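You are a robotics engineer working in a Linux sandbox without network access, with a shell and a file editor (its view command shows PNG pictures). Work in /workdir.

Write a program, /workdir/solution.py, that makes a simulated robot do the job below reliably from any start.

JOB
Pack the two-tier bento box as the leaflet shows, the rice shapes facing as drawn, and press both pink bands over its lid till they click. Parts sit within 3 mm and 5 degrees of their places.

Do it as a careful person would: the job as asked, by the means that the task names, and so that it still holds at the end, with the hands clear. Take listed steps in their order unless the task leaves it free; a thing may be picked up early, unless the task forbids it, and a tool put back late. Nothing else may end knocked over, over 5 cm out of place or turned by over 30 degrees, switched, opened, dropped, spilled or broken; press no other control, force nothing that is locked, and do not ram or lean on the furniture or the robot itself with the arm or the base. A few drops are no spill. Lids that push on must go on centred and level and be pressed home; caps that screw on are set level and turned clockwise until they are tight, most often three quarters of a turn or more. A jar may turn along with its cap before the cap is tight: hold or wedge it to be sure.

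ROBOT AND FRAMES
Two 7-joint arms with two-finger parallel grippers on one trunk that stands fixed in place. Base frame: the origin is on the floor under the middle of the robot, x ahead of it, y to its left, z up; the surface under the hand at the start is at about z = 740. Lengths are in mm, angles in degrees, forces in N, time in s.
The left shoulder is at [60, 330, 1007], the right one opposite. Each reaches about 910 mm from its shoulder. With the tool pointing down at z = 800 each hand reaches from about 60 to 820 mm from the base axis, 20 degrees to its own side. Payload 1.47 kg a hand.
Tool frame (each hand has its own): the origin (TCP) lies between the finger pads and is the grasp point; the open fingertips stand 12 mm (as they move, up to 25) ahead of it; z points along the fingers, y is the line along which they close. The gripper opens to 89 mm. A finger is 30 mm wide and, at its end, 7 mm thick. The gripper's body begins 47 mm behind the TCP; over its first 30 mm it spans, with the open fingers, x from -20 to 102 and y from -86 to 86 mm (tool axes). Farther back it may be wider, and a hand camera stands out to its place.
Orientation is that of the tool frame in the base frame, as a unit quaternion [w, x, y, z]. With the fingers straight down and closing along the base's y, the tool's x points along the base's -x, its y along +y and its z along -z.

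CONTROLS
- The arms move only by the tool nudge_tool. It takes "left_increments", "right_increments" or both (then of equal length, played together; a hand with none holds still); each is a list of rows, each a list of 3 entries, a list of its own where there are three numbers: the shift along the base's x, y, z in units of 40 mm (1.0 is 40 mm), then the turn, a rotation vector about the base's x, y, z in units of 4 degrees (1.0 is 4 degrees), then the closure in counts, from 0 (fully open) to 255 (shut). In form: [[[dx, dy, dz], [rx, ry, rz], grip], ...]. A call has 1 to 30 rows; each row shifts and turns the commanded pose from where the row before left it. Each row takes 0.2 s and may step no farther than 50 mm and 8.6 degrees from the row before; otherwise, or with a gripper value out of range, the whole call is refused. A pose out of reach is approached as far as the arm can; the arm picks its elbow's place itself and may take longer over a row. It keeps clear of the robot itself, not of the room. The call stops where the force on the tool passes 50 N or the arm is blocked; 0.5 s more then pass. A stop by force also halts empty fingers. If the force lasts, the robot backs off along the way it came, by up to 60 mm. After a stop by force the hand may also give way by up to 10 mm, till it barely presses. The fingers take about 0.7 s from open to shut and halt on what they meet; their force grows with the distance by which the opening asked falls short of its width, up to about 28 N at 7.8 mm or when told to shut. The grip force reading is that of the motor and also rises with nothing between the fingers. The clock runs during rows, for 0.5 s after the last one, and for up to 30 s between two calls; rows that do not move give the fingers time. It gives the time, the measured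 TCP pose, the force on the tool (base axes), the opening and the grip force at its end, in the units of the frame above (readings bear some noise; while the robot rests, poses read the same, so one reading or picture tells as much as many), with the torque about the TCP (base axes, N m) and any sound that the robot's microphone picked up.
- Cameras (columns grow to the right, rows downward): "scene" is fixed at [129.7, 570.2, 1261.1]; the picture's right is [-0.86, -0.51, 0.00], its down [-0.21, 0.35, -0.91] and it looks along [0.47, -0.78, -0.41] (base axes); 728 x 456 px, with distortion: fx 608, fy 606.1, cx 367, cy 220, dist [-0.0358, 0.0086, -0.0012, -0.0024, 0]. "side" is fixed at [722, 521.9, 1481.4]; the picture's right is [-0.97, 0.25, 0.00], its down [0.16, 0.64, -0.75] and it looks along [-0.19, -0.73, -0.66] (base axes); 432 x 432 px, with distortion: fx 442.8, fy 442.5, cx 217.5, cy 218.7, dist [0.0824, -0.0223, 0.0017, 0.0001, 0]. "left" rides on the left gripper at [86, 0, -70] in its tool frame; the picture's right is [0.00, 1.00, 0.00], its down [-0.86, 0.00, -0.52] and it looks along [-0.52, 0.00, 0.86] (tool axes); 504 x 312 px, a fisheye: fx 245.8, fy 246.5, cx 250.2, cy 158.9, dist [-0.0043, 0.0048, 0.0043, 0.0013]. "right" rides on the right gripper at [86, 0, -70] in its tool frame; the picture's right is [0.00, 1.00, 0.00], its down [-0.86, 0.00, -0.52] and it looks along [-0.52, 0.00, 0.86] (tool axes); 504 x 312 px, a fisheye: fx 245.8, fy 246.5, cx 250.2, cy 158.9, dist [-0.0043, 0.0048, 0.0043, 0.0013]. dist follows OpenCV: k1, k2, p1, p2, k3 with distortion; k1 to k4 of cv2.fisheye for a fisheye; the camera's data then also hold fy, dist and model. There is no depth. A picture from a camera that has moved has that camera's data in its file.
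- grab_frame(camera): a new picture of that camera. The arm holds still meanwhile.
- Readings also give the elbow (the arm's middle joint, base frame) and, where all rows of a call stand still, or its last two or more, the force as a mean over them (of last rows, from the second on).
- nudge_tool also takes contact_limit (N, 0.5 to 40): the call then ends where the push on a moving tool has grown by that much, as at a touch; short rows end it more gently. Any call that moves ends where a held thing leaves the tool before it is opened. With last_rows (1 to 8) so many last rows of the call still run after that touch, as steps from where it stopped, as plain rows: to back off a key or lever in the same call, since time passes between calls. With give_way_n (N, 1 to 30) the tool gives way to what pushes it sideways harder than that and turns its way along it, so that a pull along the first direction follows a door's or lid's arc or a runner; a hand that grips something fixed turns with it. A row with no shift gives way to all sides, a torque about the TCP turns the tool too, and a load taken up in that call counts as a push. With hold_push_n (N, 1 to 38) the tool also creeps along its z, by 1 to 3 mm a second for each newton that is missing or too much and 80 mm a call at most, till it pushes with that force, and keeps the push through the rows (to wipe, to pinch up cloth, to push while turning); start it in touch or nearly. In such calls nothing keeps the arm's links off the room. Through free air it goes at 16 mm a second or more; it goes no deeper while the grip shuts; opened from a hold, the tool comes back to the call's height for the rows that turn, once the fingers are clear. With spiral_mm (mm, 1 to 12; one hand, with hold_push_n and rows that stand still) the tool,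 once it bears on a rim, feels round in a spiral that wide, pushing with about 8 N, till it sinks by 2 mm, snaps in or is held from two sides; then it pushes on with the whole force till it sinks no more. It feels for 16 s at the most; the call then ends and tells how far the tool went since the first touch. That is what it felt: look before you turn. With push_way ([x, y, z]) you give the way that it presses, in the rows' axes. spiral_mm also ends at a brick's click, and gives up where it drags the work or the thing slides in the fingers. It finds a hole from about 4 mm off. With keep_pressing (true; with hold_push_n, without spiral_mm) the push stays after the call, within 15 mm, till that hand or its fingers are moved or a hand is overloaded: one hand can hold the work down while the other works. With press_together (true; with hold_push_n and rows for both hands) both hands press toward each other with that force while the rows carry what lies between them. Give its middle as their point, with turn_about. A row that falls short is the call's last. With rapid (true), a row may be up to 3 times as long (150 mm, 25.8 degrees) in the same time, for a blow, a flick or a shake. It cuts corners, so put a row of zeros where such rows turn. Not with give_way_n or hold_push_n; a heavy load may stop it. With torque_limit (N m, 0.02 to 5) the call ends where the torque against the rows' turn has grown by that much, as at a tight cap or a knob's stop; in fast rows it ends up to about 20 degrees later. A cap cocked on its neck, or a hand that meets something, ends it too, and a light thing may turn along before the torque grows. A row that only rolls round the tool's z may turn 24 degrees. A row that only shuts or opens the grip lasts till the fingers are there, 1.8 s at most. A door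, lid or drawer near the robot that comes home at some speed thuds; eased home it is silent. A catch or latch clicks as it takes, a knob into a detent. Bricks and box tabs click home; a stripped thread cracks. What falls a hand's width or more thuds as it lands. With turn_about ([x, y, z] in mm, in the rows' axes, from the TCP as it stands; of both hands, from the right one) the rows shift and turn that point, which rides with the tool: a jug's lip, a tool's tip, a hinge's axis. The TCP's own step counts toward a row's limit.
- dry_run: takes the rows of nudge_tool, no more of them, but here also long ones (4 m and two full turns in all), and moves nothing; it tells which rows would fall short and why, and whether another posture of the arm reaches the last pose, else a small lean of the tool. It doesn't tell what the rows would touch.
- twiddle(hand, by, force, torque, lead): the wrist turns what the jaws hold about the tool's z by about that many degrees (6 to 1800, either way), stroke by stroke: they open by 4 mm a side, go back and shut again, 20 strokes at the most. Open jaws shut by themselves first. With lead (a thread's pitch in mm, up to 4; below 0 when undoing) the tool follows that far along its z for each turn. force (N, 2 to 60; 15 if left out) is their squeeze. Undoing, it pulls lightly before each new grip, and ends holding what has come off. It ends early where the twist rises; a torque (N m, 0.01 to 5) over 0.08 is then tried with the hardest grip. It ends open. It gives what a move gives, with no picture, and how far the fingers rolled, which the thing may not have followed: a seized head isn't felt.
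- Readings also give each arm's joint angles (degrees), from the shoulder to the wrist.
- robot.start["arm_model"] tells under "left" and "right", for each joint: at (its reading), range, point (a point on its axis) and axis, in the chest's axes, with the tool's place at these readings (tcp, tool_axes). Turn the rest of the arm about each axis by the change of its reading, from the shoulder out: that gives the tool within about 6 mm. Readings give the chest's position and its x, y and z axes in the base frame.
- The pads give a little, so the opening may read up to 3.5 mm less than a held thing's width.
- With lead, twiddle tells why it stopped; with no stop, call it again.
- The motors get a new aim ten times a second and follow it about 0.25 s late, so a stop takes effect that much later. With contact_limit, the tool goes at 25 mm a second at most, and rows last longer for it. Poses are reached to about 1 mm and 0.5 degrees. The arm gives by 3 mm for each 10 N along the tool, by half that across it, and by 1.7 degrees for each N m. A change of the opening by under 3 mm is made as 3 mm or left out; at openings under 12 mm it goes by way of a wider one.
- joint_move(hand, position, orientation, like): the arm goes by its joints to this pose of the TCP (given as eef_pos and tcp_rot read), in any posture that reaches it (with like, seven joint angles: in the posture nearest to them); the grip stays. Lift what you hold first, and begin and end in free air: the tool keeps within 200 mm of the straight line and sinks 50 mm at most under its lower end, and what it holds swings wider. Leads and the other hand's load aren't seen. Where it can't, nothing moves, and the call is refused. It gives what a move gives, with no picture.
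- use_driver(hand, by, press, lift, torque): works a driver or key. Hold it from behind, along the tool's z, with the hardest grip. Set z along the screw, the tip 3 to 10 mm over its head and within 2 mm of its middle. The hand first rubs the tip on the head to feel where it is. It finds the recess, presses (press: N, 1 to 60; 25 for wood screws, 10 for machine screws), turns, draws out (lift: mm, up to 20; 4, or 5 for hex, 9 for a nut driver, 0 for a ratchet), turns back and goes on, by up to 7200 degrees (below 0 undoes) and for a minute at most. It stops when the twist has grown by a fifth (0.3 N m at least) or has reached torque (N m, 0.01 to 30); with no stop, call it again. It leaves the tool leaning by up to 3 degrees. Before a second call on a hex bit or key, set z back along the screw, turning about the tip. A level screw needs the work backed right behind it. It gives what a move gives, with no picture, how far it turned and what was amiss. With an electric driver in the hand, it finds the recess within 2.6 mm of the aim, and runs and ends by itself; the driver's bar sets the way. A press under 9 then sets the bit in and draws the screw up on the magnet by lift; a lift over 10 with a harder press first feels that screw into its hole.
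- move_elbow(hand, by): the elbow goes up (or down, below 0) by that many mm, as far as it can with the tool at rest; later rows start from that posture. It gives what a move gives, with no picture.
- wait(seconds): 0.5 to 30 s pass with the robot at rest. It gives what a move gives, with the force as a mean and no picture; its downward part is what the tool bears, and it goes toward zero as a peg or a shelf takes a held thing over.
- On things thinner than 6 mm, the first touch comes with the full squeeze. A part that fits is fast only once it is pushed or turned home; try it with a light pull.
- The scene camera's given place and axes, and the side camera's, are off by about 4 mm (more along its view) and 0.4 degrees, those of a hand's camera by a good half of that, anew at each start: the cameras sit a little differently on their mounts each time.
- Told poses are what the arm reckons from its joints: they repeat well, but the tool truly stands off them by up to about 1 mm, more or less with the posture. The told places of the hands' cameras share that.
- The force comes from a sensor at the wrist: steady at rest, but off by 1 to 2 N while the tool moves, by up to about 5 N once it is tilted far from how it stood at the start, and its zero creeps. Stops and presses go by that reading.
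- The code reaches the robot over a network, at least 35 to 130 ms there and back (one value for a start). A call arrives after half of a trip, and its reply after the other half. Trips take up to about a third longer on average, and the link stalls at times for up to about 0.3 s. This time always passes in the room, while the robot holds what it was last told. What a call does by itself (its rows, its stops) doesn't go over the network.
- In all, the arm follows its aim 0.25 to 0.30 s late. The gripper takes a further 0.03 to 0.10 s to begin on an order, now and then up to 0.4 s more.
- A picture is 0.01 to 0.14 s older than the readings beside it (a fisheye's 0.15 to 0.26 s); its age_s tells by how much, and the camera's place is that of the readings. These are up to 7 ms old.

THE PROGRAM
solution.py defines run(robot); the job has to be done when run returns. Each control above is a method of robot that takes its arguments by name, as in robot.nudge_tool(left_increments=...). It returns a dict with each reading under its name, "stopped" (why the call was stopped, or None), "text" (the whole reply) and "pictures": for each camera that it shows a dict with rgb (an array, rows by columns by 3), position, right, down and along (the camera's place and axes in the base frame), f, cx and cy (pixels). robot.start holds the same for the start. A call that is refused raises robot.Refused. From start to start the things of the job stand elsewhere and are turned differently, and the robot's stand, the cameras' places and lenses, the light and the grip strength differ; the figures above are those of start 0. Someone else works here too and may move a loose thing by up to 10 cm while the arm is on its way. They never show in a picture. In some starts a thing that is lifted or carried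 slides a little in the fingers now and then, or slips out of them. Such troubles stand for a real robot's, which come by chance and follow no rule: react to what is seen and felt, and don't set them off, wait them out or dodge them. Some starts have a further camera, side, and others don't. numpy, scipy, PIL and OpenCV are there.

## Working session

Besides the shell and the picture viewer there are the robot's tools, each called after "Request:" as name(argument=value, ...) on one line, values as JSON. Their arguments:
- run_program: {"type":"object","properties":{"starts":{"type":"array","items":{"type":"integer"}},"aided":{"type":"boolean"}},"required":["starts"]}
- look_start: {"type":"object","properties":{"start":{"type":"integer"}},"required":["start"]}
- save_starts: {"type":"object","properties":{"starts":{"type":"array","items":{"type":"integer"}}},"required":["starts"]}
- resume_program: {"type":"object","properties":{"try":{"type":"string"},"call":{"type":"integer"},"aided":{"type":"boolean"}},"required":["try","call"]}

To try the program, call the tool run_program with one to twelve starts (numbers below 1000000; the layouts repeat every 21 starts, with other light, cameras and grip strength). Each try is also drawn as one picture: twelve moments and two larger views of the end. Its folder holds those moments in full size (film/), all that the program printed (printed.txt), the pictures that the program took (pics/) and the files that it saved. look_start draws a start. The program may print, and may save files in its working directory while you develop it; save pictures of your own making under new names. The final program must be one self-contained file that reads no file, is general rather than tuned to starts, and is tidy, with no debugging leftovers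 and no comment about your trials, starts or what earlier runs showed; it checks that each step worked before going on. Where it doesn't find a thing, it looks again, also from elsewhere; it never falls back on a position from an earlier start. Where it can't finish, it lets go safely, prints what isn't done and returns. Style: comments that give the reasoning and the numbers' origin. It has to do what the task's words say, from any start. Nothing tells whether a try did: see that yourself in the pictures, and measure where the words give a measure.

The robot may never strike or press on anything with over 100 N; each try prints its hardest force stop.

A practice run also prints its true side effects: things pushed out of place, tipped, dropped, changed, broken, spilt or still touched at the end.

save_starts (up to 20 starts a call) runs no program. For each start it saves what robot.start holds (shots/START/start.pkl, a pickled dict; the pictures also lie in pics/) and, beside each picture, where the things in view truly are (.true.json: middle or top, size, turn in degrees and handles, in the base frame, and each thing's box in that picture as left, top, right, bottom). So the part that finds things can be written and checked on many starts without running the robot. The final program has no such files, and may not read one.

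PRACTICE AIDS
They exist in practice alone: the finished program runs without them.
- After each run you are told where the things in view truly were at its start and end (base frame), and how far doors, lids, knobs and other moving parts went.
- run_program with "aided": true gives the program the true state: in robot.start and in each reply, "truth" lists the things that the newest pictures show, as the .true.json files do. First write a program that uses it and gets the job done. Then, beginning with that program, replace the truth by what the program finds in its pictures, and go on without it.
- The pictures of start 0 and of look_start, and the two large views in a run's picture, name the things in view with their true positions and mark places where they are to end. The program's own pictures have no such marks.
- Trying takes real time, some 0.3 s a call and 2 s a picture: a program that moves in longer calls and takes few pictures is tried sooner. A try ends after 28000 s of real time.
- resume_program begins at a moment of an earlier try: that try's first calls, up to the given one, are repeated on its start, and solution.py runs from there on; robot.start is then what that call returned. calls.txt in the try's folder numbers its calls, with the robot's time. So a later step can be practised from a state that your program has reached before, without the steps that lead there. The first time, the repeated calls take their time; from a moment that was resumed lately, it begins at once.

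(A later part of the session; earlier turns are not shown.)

```bash
cd /workdir && ls && wc -l src/*.py && cat lv.sh lg.sh build.sh ed.py
```

```text
bento.py
build.sh
cal.py
cam.py
det.py
diag.py
dims.py
ds.py
dv.py
e1.py
e10.py
e11.py
e12.py
e13.py
e14.py
e15.py
e16.py
e17.py
e18.py
e2.py
e3.py
e4.py
e5.py
e6.py
e7.py
e8.py
e9.py
ed.py
fcal.pkl
fcal.py
fcal2.py
leaf.py
lf1.py
lf2.py
lg.sh
lv.sh
mk.sh
mm.py
mont.py
off.py
p1.py
p2.py
p3.py
p4.py
p5.py
p6.py
p7.py
pics
rdiag.py
rim.py
rim2.py
runs
rv.py
shots
sim.py
solution.py
solution_keep.py
src
src_031
start0
t.py
t1.py
t2.py
t3.py
t4.py
t5.py
tr.py
v
worlds.pkl
x1.py
xlib.py
    93 src/a_base.py
   163 src/b_shapes.py
   323 src/c_camera.py
   279 src/d_world.py
   327 src/e_arm.py
   188 src/f_grasps.py
   498 src/g_job.py
    82 src/z_dev.py
  1953 total
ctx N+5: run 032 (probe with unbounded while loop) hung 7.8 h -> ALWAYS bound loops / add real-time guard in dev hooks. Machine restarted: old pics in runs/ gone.
runs 033/034: joint_move never refuses empty-handed (but near q6~-13 may land 45deg from like); LOADED it refuses load tilt >~60deg per move or passing wrist singularity (q6=-13,|q5|=90). Dividers lean 18deg in rack. 
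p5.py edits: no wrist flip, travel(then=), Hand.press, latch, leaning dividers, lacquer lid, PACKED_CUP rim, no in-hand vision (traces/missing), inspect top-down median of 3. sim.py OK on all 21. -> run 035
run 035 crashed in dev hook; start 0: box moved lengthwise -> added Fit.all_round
# lv.sh RUN_START from-pattern [n] : compact log
d=runs/$(echo $1 | sed 's/_/_start/'); sed -n "/${2:-.}/,\$p" $d/log.txt | grep -vE "${4:-^$}" | sed -E 's/ c[0-9]+ / /; s/; the commanded pose[^[]*//; s/nudge_tool stopped in //; s/\.0\b//g; s/  +/ /g' | cut -c1-${W:-165} | head -${3:-40}
# lg.sh run [grep pattern]
for d in runs/$1_*; do echo "#### $d"; grep -E "${2:-.}" $d/log.txt | cut -c1-${3:-220}; done
cat src/[a-y]_*.py > bento.py; cat bento.py src/z_dev.py > solution.py
def sub(f,a,b,n=1):
    f='src/'+{'a':'a_base','b':'b_shapes','c':'c_camera','d':'d_world','e':'e_arm','f':'f_grasps','g':'g_job','z':'z_dev'}[f]+'.py'
    s=open(f).read(); assert a in s,(f,a); open(f,'w').write(s.replace(a,b,n))
```

```bash
cd /workdir && cat src/a_base.py src/b_shapes.py src/c_camera.py
```

```text
"""Packs the two-tier bento box as its leaflet shows.

The hand cameras survey the table and every part is fitted to its outline in the pictures. The
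box is carried to a clear place that both arms reach. Each part is then fetched with a grasp that
is planned round its neighbours, set down on the way where it has to be gripped otherwise, put in
its place, measured there and corrected if need be. Lengths are in mm, angles in degrees, forces
in N; a pose is a 4 x 4 matrix in the base frame unless its name says otherwise.
"""
import itertools
from collections import namedtuple
from contextlib import contextmanager
from functools import lru_cache

import cv2
import numpy as np
from scipy import ndimage
from scipy.optimize import least_squares
from scipy.sparse.csgraph import dijkstra
from scipy.spatial import ConvexHull, cKDTree
from scipy.spatial.transform import Rotation

TABLE = 740.0
UP = np.array([0.0, 0.0, 1.0])


class Setback(Exception):
    """A step did not work out; the job looks again and has another go."""


# ---------------------------------------------------------------------------------------- poses

def shift(x=0.0, y=0.0, z=0.0):
    pose = np.eye(4)
    pose[:3, 3] = x, y, z
    return pose


def turn(x=0.0, y=0.0, z=0.0):
    """The pose of a rotation vector."""
    pose = np.eye(4)
    pose[:3, :3] = cv2.Rodrigues(np.radians([x, y, z], dtype=float))[0]
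    return pose


def inverse(pose):
    return np.linalg.inv(pose)


def carry(pose, points):
    return points @ pose[:3, :3].T + pose[:3, 3]


def unit(vectors):
    return vectors / np.maximum(np.linalg.norm(vectors, axis=-1, keepdims=True), 1e-9)


def rotation_between(a, b):
    """The rotation vector, in base axes, that turns pose a into pose b."""
    return Rotation.from_matrix(b[:3, :3] @ a[:3, :3].T).as_rotvec(degrees=True)


def angle_between(a, b):
    return np.degrees(np.arccos(np.clip(unit(a) @ unit(b), -1, 1)))


def distance(a, b):
    return np.linalg.norm(a[:3, 3] - b[:3, 3])


def yaw_of(pose):
    return np.degrees(np.arctan2(pose[1, 0] - pose[0, 1], pose[0, 0] + pose[1, 1]))


def tilt_of(pose):
    return angle_between(pose[:3, 2], UP)


def wrap(angle, period=360):
    return (angle + period / 2) % period - period / 2


def about(point, rotation):
    """The motion that turns about a point."""
    return shift(*point) @ rotation @ shift(*-np.asarray(point))


def ramp(value, zero, one):
    return np.clip((value - zero) / (one - zero), 0, 1)


# Fingers straight down, closing along y.
DOWN = turn(y=180)


# --------------------------------------------------------------------------------------- shapes
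# Each part is a few convex pieces, with its origin in the middle of its foot. The sizes were
# measured on the parts with the hand cameras and the jaws.

def prism(circles, levels):
    """Corners of the hull of circles (x, y, radius), at levels (z, how far drawn in)."""
    angles = np.radians(np.arange(0, 360, 11.25))
    points = np.array([(x + max(r - inset, 0) * np.cos(a), y + max(r - inset, 0) * np.sin(a), z)
                       for x, y, r in circles for z, inset in levels for a in angles])
    flat = len(levels) == 1
    return points[ConvexHull(points[:, :2] if flat else points).vertices]


def slab(half_x, half_y, heights, round_by=0.0, x=0.0, y=0.0):
    corners = [(x + i * (half_x - round_by), y + j * (half_y - round_by), round_by)
               for i in (-1, 1) for j in (-1, 1)]
    return prism(corners, [(z, 0) for z in heights])


def lathe(profile):
    """A body of revolution from its (radius, z) pairs."""
    return prism([(0, 0, 50)], [(z, 50 - r) for r, z in profile])


def ball(radius, middle):
    """A ball whose middle stands so high over its flat foot."""
    rise = np.linspace(np.arcsin(-middle / radius), np.pi / 2, 14)
    return lathe(zip(radius * np.cos(rise), middle + radius * np.sin(rise)))


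def walls(foot, rim):
    """Floor and 4 mm walls of the box or the tier."""
    return ([slab(87, 48, (foot, foot + 4))]
            + [slab(2, 48, (foot, rim), x=85 * s) for s in (-1, 1)]
            + [slab(87, 2, (foot, rim), y=46 * s) for s in (-1, 1)])


def skin(corners, step):
    """Points about a step apart all over a convex piece."""
    points = [corners]
    for triangle in corners[ConvexHull(corners).simplices]:
        n = int(np.ptp(triangle, axis=0).max() * 1.5 / step) + 1
        i, j = np.triu_indices(n + 1)
        points.append(np.stack([i, j - i, n - j], 1) / n @ triangle)
    points = np.vstack(points)
    return points[np.unique(np.round(points / step), axis=0, return_index=True)[1]]


class Shape:
    """looks: (colour, piece) pairs whose outlines show in a picture. solids: what is in the way.
    section: the height at which the part is searched for. repeat: the turn after which it looks
    the same, 0 if it is round. sides: the turns that lay it on each side that it may fall on."""

    def __init__(self, looks, section, repeat, solids=None, sides=(), step=2.0):
        self.looks, self.section, self.repeat, self.sides = looks, section, repeat, sides
        self.solids = solids or [piece for _, piece in looks]
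        self.bounds = np.array([(piece.min(0), piece.max(0)) for piece in self.solids])
        self.corners = np.vstack(self.solids)
        self.skin = np.vstack([skin(piece, step) for piece in self.solids])
        self.height = self.corners[:, 2].max()
        self.middle = np.array([0, 0, self.height / 2])
        self.radius = np.linalg.norm(self.corners[:, :2], axis=1).max()
        self.symmetries = [turn(z=yaw) for yaw in range(0, 360, repeat or 15)]


RICE_LEVELS = [(0, 2.5), (1, .7), (3, 0), (23, 0), (25.2, .8), (26.2, 2.5)]
# The leaflet leans back by 30 degrees, and others stand in line with it. The origin is its
# lower right corner.
LEAFLETS = np.array([(x, y, z) for y in (0, 900) for x, z in ((0, 0), (150, 260), (170, 0))], float)

LYING, FLAT = turn(x=90), turn(y=90)

SHAPES = {
    'leaflets': Shape([], 0, 360, [LEAFLETS], step=7),
    'tray': Shape([('slate', slab(160, 87, (0, 9), 14))], 9, 180, step=4),
    'box': Shape([('red', slab(83.2, 45, (44,), 3))], 44, 180,
                 walls(0, 45) + [slab(11, 54, (1, 8), x=55 * s) for s in (-1, 1)]),
    'tier': Shape([('red', slab(83.2, 45, (50,), 3))], 50, 180, walls(6, 51) + [slab(82, 43, (0, 6))]),
    'lid': Shape([('red', slab(23.5, 6.7, (15, 36.3), 1.5)), ('lacquer', slab(87, 48, (11.5,), 6.5))], 30, 180,
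                 [slab(24, 7, (14, 39)), slab(87, 48, (0, 15))]),
    'band': Shape([('pink', slab(11, 53, (92, 100)))]
                  + [('pink', slab(11, 2, (0, 92), y=51 * s)) for s in (-1, 1)], 96, 180, sides=[FLAT]),
    'divider': Shape([('green', slab(2, 43.5, (0, 33)))], 28, 180, sides=[FLAT, LYING]),
    'rack': Shape([], 0, 180, [slab(85, 32, (0, 8)), slab(85, 32, (8, 20))]),
    # Two lobes and a tip; the tip points along -y.
    'heart': Shape([('rose', prism([(10.3 * s, 8.3, 12), (0, -15.7, 4.7)], RICE_LEVELS)) for s in (-1, 1)],
                   16, 360, sides=[LYING @ turn(z=roll) for roll in (-50.6, 50.6, 180)]),
    # The origin is under its red dot, and one corner points along +y.
    'triangle': Shape([('white', prism([(-14.2, -8.2, 8.5), (14.2, -8.2, 8.5), (0, 16.4, 8.5)], RICE_LEVELS)),
                       ('red', lathe([(5, 26), (5, 26.4)]))], 16, 120, sides=[LYING]),
    'cup': Shape([('orange', lathe([(14.7, 0), (20.2, 20)]))], 15, 0, sides=[turn(x=75)]),
    'roll': Shape([('yellow', lathe([(16.5, 0), (17.6, 1.2), (17.6, 24.6), (16.5, 25.8)]))], 16, 0, sides=[LYING]),
    'pot': Shape([('blue', lathe([(14.7, 18), (14.7, 27), (13.7, 28)])), ('sauce', lathe([(12, 0), (12, 18)]))],
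                 22, 0, sides=[turn(x=82)]),
    'fish cake': Shape([('white', lathe([(16, 0), (16.9, 1), (16.9, 19), (16, 20)]))], 15, 0, sides=[LYING]),
    'tomato': Shape([('tomato', ball(12.9, 12))], 13, 0),
    'meatball': Shape([('brown', ball(13.2, 12.3))], 13, 0),
}
# Against the tier's red lining only the cup's bright rim stands out.
PACKED_CUP = Shape([('rim', lathe([(20.2, 20)]))], 20, 0, SHAPES['cup'].solids)
# A divider is also the same upside down.
SHAPES['divider'].symmetries += [shift(z=33) @ turn(x=180), shift(z=33) @ turn(y=180)]
BALLS = ('tomato', 'meatball')
FOOD = ('roll', 'cup', 'pot', 'heart', 'triangle', 'fish cake') + BALLS


class Thing:
    def __init__(self, kind, pose):
        self.kind, self.shape, self.pose = kind, SHAPES[kind], pose
        self.score = 0.0
        # Pictures taken since it last moved.
        self.pictures = []
        # The carries that were begun on it where it stands.
        self.tried = []
        # Whether it was found in the same place twice running.
        self.steady = False
        # Whether it has gone missing, and the poses at which it may have left the hand.
        self.missing, self.traces = False, []
        # Parts that sit in it without play, and so help to measure it.
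        self.riders = []
        self.skinned = None, None

    @property
    def skin(self):
        """Points all over it, and their lowest and highest coordinates."""
        if self.skinned[0] is not self.pose:
            points = carry(self.pose, self.shape.skin)
            self.skinned = self.pose, (points, points.min(0), points.max(0))
        return self.skinned[1]

    @property
    def middle(self):
        return carry(self.pose, self.shape.middle)


# ---------------------------------------------------------------------------------- the gripper

def tip_ahead(opening):
    """How far the fingertips stand ahead of the TCP: the fingers swing on 55 mm links."""
    return np.sqrt(55 ** 2 - (opening / 2 - 8.93) ** 2) - 29.94


@lru_cache(maxsize=None)
def hand_boxes(opening):
    """Low and high corners of boxes round the gripper, in the tool frame, as the other hand's
    camera shows it. The first eight are the fingers and their links."""
    pad, tip = opening / 2, tip_ahead(opening)
    finger = [((-15.5, pad, tip - 40), (15.5, pad + 7, tip)),
              ((-8, pad, tip - 42), (8, pad + 13.2, tip - 7.5)),
              ((-15, pad, tip - 64), (15, pad + 17, tip - 40)),
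              ((-8, pad, -90), (8, 55 + .36 * opening, tip - 50))]
    mirrored = [((x0, -y1, z0), (x1, -y0, z1)) for (x0, y0, z0), (x1, y1, z1) in finger]
    body = [((-25, -53, -100), (31, 53, -47)), ((-38, -55, -180), (38, 55, -100)),
            ((-40, -40, -303), (40, 40, -180)), ((-57, -17, -123), (-30, 17, -80))]
    camera = [((73, -15, -101), (112, 15, -63)), ((30, -6, -128), (85, 6, -85))]
    return np.array(finger + mirrored + body + camera)


def box_corners(boxes):
    pick = np.array(list(itertools.product((0, 1), repeat=3)))
    return boxes[:, pick, np.arange(3)]


# ------------------------------------------------------------------------------------- pictures

# Colours after white balance, as angle and length of (log R/G, log B/G) and as brightness:
# (hue, its spread, least and most length, least and most brightness), read off the parts.
COLOURS = {
    'red': (-3, 11, .40, 9, 20, 999),
    'tomato': (-8, 9, .60, 9, 50, 999),
    'orange': (-27, 14, .58, 9, 30, 999),
    'brown': (-25, 19, -1, .85, -99, 999),
    'yellow': (-78, 18, .55, 9, 40, 999),
    'green': (-128, 32, .25, 9, 15, 999),
    'blue': (122, 30, .50, 9, 30, 999),
    'slate': (130, 40, .08, .50, 25, 200),
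    'pink': (19, 15, .17, 9, 50, 999),
    'rose': (12, 13, .17, .9, 40, 999),
    'white': (0, 999, -1, .24, 80, 999),
    'rim': (-29, 14, .30, 9, 70, 999),
    # The black lid mirrors the lamps, so it may be of any brightness.
    'lacquer': (0, 999, -1, .11, -99, 999),
    'sauce': (0, 999, -1, 9, -99, 36),
}
# The camera's nominal place on the gripper; the columns are the picture's right, down and along.
MOUNT = shift(86, 0, -70) @ turn(y=-31.16) @ turn(z=90)
# Edges of one open finger that show against anything (tool frame), and how many points on each.
FINGER_EDGES = [((-10.99, 44.83, 11.74), (9.01, 44.74, 11.63), 20),
                ((-13.92, 44.43, 7.01), (-13.43, 44.20, -17.97), 24),
                ((16.35, 51.18, 9.12), (16.87, 50.85, 1.16), 10),
                ((10.75, 56.38, -7.17), (11.45, 55.89, -19.17), 14),
                ((15.08, 50.00, 11.35), (15.04, 47.80, 11.36), 5)]


def fisheye(lens, points):
    """Pixels of points in the camera's own frame."""
    across = np.maximum(np.hypot(points[..., 0], points[..., 1]), 1e-9)
    angle = np.arctan2(across, points[..., 2])
    square, k = angle * angle, lens['dist']
    scale = angle * (1 + square * (k[0] + square * (k[1] + square * (k[2] + square * k[3])))) / across
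    return np.stack([lens['f'] * scale * points[..., 0] + lens['cx'],
                     lens['fy'] * scale * points[..., 1] + lens['cy']], -1)


def sample(image, pixels):
    pixels = pixels.astype(np.float32)
    return cv2.remap(image, pixels[..., 0], pixels[..., 1], cv2.INTER_LINEAR)


def peak(rows, index):
    """Where the parabola through each row's entry and its two neighbours peaks."""
    index = np.clip(index, 1, rows.shape[1] - 2)
    a, b, c = (rows[np.arange(len(rows)), index + i] for i in (-1, 0, 1))
    return index + np.clip((a - c) / (2 * np.minimum(a - 2 * b + c, -1e-6)), -1, 1)


def find_mount(frames):
    """The camera's true place on the gripper, from where the open fingers show. In the mean of
    many frames the room blurs away and the dark fingers stay sharp."""
    grey = np.mean([frame['rgb'].mean(2) for frame in frames], 0)
    edges = [(np.linspace(a, b, n) * (1, s, 1), s) for s in (-1, 1) for a, b, n in FINGER_EDGES]
    points = np.vstack([p for p, _ in edges])
    along = np.vstack([np.gradient(p, axis=0) for p, _ in edges])
    middles = np.vstack([np.tile((5, 47 * s, -5), (len(p), 1)) for p, s in edges])

    def mount(error):
        return MOUNT @ shift(*error[:3]) @ turn(*-error[3:])

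    def pixels(error, which=points):
        return fisheye(frames[0], carry(inverse(mount(error)), which))

    error = np.zeros(6)
    for reach in (14, 6, 3, 2):
        at = pixels(error)
        normal = unit(pixels(error, points + along) - at)[:, ::-1] * (-1, 1)
        normal *= np.sign(((at - pixels(error, middles)) * normal).sum(1))[:, None]
        steps = np.arange(-reach - 1, reach + 1.1, .25)
        line = at[:, None] + normal[:, None] * steps[:, None]
        profile = ndimage.map_coordinates(grey, [line[..., 1], line[..., 0]])
        rise = profile[:, 6:] - profile[:, :-6]
        seen = at + normal * (steps[3] + .25 * peak(rise, rise.argmax(1)))[:, None]
        # Mounts are off by about 2.5 mm and 0.25 degrees; edges are good to 0.6 px.
        error = least_squares(lambda e: np.r_[((pixels(e) - seen) * normal).sum(1),
                                              .6 * e[:3] / 2.5, .6 * e[3:] / .25],
                              error, loss='soft_l1', f_scale=.5).x
    return mount(error)


def find_white(frames):
    """Gains that make paper and plaster neutral. They are the pale things that stand behind the
    parts; glare on the wood would mislead."""
    behind = np.mgrid[900:1400:15, -700:600:15, TABLE:TABLE + 1].reshape(3, -1).T
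    pale = []
    for frame in frames:
        pixels = fisheye(frame, carry(inverse(frame['tool'] @ MOUNT), behind))
        inside = (np.abs(pixels - (250, 100)) < (215, 92)).all(1)
        pale.append(frame['rgb'][tuple(pixels[inside, ::-1].astype(int).T)] + 1.0)
    pale = np.vstack(pale)
    pale = pale[(pale.min(1) > .7 * pale.max(1)) & (pale.max(1) < 250) & (pale.min(1) > 100)]
    return np.median(pale.mean(1, keepdims=True) / pale, 0) if len(pale) > 30 else np.ones(3)


class View:
    """What a hand's camera has before it, with the tool at a pose and the jaws at an opening."""

    def __init__(self, lens, tool, opening, mount):
        self.lens, self.tool = lens, tool
        self.eye, self.to_camera = (tool @ mount)[:3, 3], inverse(tool @ mount)
        # The lens lights a circle of 265 px; the fingers and the gripper's body hide the rest.
        self.clear = np.zeros(lens['rgb'].shape[:2], np.uint8)
        cv2.circle(self.clear, (round(lens['cx']), round(lens['cy'])), 255, 1, -1)
        self.clear[:2] = self.clear[292:] = self.clear[:, :3] = self.clear[:, -3:] = 0
        for box in box_corners(hand_boxes(round(opening))[:8]):
            self.paint(self.clear, carry(tool, box), 0, 2)

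    def pixels(self, points):
        return fisheye(self.lens, carry(self.to_camera, points))

    def outline(self, corners, step):
        """Points a step apart on a convex piece's outline, with their outward normals."""
        rays = corners - self.eye
        ahead = unit(unit(rays).mean(0))
        right = unit(np.cross(ahead, (.31, .89, .33)))
        flat = rays @ np.array([right, np.cross(ahead, right)]).T / np.maximum(rays @ ahead, 1)[:, None]
        loop = corners[cv2.convexHull(flat.astype(np.float32), returnPoints=False)[:, 0]]
        sides = np.roll(loop, -1, 0) - loop
        # Lengths as they show: a side that runs along the ray gets no points.
        lengths = np.linalg.norm(np.cross(sides, unit(loop - self.eye)), axis=1) + 1e-9
        ends = np.cumsum(lengths)
        at = np.arange(min(step, ends[-1]) / 2, ends[-1], step)
        side = np.searchsorted(ends, at)
        points = loop[side] + sides[side] * (1 - (ends[side] - at) / lengths[side])[:, None]
        return points, unit(np.cross(sides[side], points - self.eye))

    def paint(self, mask, corners, value, grow):
        points, _ = self.outline(corners, 3)
        if carry(self.to_camera, points)[:, 2].max() > 0:
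            polygon = [np.round(self.pixels(points)).astype(np.int32)]
            cv2.fillPoly(mask, polygon, value)
            cv2.polylines(mask, polygon, True, value, 2 * grow)

    def shows(self, points):
        pixels = np.round(self.pixels(points)).astype(int)
        rows, columns = self.clear.shape
        return self.clear[np.clip(pixels[..., 1], 0, rows - 1), np.clip(pixels[..., 0], 0, columns - 1)] > 0


class Picture(View):
    """A hand camera's frame, to which the tool's pose and opening of that moment were added."""

    def __init__(self, frame, mount, white):
        super().__init__(frame, frame['tool'], frame['opening'], mount)
        self.rgb = (frame['rgb'] * white).astype(np.float32)
        smooth = cv2.GaussianBlur(self.rgb, (0, 0), .7)
        logs = np.log(smooth + 8)
        a, b = logs[..., 0] - logs[..., 1], logs[..., 2] - logs[..., 1]
        self.hue, self.vivid, self.bright = np.degrees(np.arctan2(b, a)), np.hypot(a, b), smooth.max(2)
        self.shares = {}

    def unlike_wood(self, brown):
        """The meatball has the wood's hue, but it is speckled, and by 0.1 to 0.3 more vivid than
        the wood round it, which stays under 0.4."""
        vivid = np.where(brown, np.minimum(self.vivid, .4), 0)
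        around = cv2.resize(cv2.medianBlur((255 * vivid[::4, ::4]).astype(np.uint8), 25), vivid.shape[::-1]) / 255
        around = np.maximum(around, np.median(vivid[brown]) if brown.any() else 0)
        grey = np.log(self.rgb.sum(2) + 24)
        speckle = np.abs(cv2.GaussianBlur(grey, (0, 0), 1) - cv2.GaussianBlur(grey, (0, 0), 2.5))
        speckle = cv2.GaussianBlur(np.minimum(speckle, .08), (0, 0), 1.5)
        return np.sqrt(ramp(cv2.GaussianBlur(self.vivid, (0, 0), 1) - around, 0, .15) * ramp(speckle, .005, .04))

    def share(self, colour):
        """How much each pixel is of that colour, 0 to 1."""
        if colour not in self.shares:
            hue, spread, dull, vivid, dark, bright = COLOURS[colour]
            share = ramp(np.abs(wrap(self.hue - hue)), 1.3 * spread, .7 * spread)
            share *= ramp(self.vivid, dull - .05, dull + .05) * ramp(self.vivid, vivid + .05, vivid - .05)
            share *= ramp(self.bright, dark - 12, dark + 12) * ramp(self.bright, bright + 12, bright - 12)
            if colour == 'brown':
                share *= self.unlike_wood(share > .5)
            if colour == 'white':
                # Glare makes the wood and the tray pale too, but seldom quite as pale.
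                share *= ramp(self.vivid, .35, .07) * (1 - self.share('slate') * ramp(self.bright, 175, 145))
            self.shares[colour] = share.astype(np.float32)
        return self.shares[colour]


def hidden(points, eye, things, grow=.5):
    """Which points have one of the things between them and the eye."""
    result = np.zeros(len(points), bool)
    for thing in things:
        to_thing = inverse(thing.pose)
        start = carry(to_thing, points)[:, None]
        way = carry(to_thing, eye) - start
        way = np.where(np.abs(way) < 1e-6, 1e-6, way)
        low = (thing.shape.bounds[:, 0] - grow - start) / way
        high = (thing.shape.bounds[:, 1] + grow - start) / way
        enter, leave = np.minimum(low, high).max(2), np.maximum(low, high).min(2)
        result |= ((np.maximum(enter, .01) < leave) & (enter < 1)).any(1)
    return result


# ------------------------------------------------------------------------------------- fitting

# How far a fit may stray from its start: x, y, z, then the turns about them.
STANDING = np.array([30, 30, .02, .02, .02, 60])
ROUGH = np.array([30, 30, 2, .02, .02, 60])
FREE = np.array([30, 30, 10, 25, 25, 60])
NEARLY_STANDING = np.array([30, 30, .7, .02, .02, 60])
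# Brightness counts half as much as colour, since shadows and glare make edges too.
EDGE_WEIGHTS = (np.eye(3) - .5 / 3).astype(np.float32)
# Where a stronger edge lies close by (a highlight on the box's black rim, the inner side of a
# cup's rim), only this change of red, green and blue counts.
EDGE_CHANGES = {'red': (-1, .5, .5), 'rim': (-.5, -1, 0)}


def visible_outline(thing, pose, picture, others):
    """For each colour the points of a thing's outline that a picture shows, with normals."""
    for rider in thing.riders:
        yield from visible_outline(rider, pose @ inverse(thing.pose) @ rider.pose, picture, others)
    others = [other for other in others if other is not thing]
    pieces = [(colour, carry(pose, piece)) for colour, piece in thing.shape.looks]
    step = np.clip(thing.shape.radius / 12, 2, 8)
    outlines = [picture.outline(piece, step) for _, piece in pieces]
    for i, ((colour, _), (points, normals)) in enumerate(zip(pieces, outlines)):
        keep = picture.shows(points + 2 * normals) & picture.shows(points)
        if not keep.any():
            continue
        keep &= ~hidden(points, picture.eye, others)
        probes = picture.pixels(points + normals)
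        for j, (loop, _) in enumerate(outlines):
            # A piece that stands on another colour keeps its outline there.
            if j != i and (pieces[j][0] == colour or j < i):
                polygon = picture.pixels(loop).astype(np.float32)
                keep &= [cv2.pointPolygonTest(polygon, tuple(p), False) < 0 for p in probes.tolist()]
        if keep.any():
            yield colour, points[keep], normals[keep]


def find_edges(picture, colour, points, normals, reach):
    """Looks across an outline, up to reach px, for the step from a colour to anything else.
    Returns the offsets in px, px per mm, how well each step fits, and the colour's step at the
    outline itself, both 0 to 1."""
    at = picture.pixels(points)
    across = picture.pixels(points + normals) - at
    scale = np.linalg.norm(across, axis=1)
    steps = np.arange(-reach - 6, reach + 6.1, .5)
    line = at[:, None] + unit(across)[:, None] * steps[:, None]
    rise = ndimage.gaussian_filter1d(sample(picture.rgb, line), 1.4, axis=1, order=1)
    if colour in EDGE_CHANGES:
        rise = np.maximum(rise @ EDGE_CHANGES[colour], 0)
    else:
        rise = np.linalg.norm(rise @ EDGE_WEIGHTS, axis=2)
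    rise, steps = 2 * rise[:, 12:-12], steps[12:-12]
    share = ndimage.uniform_filter1d(sample(picture.share(colour), line), 5, axis=1)
    # Colours are compared 2 px to either side; the meatball's speckle takes 5 px to fade.
    apart = 10 if colour == 'brown' else 4
    inside, outside = (share[:, 12 + way:12 + way + len(steps)] for way in (-4, apart))
    contrast = .15 + .25 * inside + .6 * np.maximum(inside - outside, 0)
    crest = rise >= ndimage.maximum_filter1d(rise, 3, axis=1)
    crest[:, [0, -1]] = False
    merit = crest * np.sqrt(rise) * contrast * np.exp(-.5 * (steps / reach) ** 2)
    best, rows = merit.argmax(1), np.arange(len(at))
    quality = crest[rows, best] * ramp(rise[rows, best], 1, 9) * contrast[rows, best]
    return steps[0] + .5 * peak(rise, best), scale, quality, (inside - outside)[:, len(steps) // 2]


class Fit:
    """edges: the share of the outline that lies on an edge. contrast: how much more of the
    thing's colour shows just inside the outline than just outside. weakest: edges, for the sides
    that fit worst; a box that was moved lengthwise still has its long sides on edges."""

    def __init__(self, pose, edges=0.0, contrast=0.0, weakest=0.0):
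        self.pose, self.edges, self.weakest = pose, edges, weakest
        self.merit = max(contrast, 0) * edges ** .5
        self.all_round = weakest > .45 * edges


def fit(thing, start, pictures, others, freedom, reaches=(6, 4, 2.5, 2, 2), anchor=None):
    """Moves a pose until the thing's outlines lie on edges. The arm's told pose errs by about
    0.5 mm and 0.3 degrees, so the thing may show a little aside in each picture. It may not in
    the anchor picture: the pose then holds for the tool as it stood for that one."""
    # A cup is modelled as solid, but a ball shows in it.
    harmless = ('leaflets', 'tray') + ('cup',) * (thing.kind in BALLS)
    others = [o for o in others if o.kind not in harmless and distance(o.pose, start) < o.shape.radius + 220]
    slack = [.01 if p is anchor else .5 + .005 * np.linalg.norm(p.eye - start[:3, 3]) for p in pictures]
    prior = np.diag(np.r_[freedom, np.repeat(slack, 3)] ** -2.0)
    pose, moved = start, np.zeros(len(prior))
    for reach in reaches:
        middle, rows = carry(pose, thing.shape.middle), []
        for i, picture in enumerate(pictures):
            aside = slice(6 + 3 * i, 9 + 3 * i)
            for colour, points, normals in visible_outline(thing, shift(*moved[aside]) @ pose, picture, others):
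                offset, scale, quality, contrast = find_edges(picture, colour, points, normals, reach)
                slope = np.zeros((len(points), len(moved)))
                slope[:, :3] = slope[:, aside] = normals
                slope[:, 3:6] = np.radians(np.cross(points - middle, normals))
                rows.append(np.c_[offset, quality, contrast, scale, slope * scale[:, None]])
        if not rows:
            return Fit(pose)
        rows = np.vstack(rows)
        (offset, quality, contrast, scale), slope, step = rows.T[:4], rows[:, 4:], np.zeros(len(moved))
        for spread in np.array([1, .6, .35, .25]) * reach:
            # Neighbouring points share their errors, so each counts as good to 2 px only.
            weight = quality / (1 + ((offset - slope @ step) / spread) ** 2) / 4
            step = np.linalg.solve(slope.T * weight @ slope + prior, slope.T * weight @ offset - prior @ moved)
        moved += step
        pose = shift(*step[:3]) @ about(middle, turn(*step[3:6])) @ pose
    if not thing.shape.repeat:
        pose = pose @ turn(z=-yaw_of(inverse(start) @ pose))
    on_edge = quality * np.exp(-.5 * ((offset - slope @ step) / np.maximum(.7, .5 * scale)) ** 2)
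    facing = (unit(slope[:, :2]) @ turn(z=yaw_of(pose))[:2, :2]) ** 4
    weakest = (on_edge @ facing / (facing.sum(0) + 1)).min()
    return Fit(pose, on_edge.mean(), contrast.sum() / (len(rows) + 10), weakest)


def uncertainty(thing, view, others):
    """By how many mm a fit of a standing thing may err in a view. Points are good to 1.5 px each,
    but the thing's height and all its edges may also be off together, by 0.7 mm."""
    known = np.diag(np.array([4, 4, .7, 4, .7]) ** -2.0)
    for _, points, normals in visible_outline(thing, thing.pose, view, others):
        lever = np.cross(points - thing.middle, normals)[:, 2] / 70
        scale = view.lens['f'] / np.linalg.norm(points - view.eye, axis=1) / 1.5
        rows = np.c_[normals, lever, np.ones(len(points))] * scale[:, None]
        known = known + rows.T @ rows
    return np.sqrt(np.diag(inverse(known))[[0, 1, 3]].sum())
```

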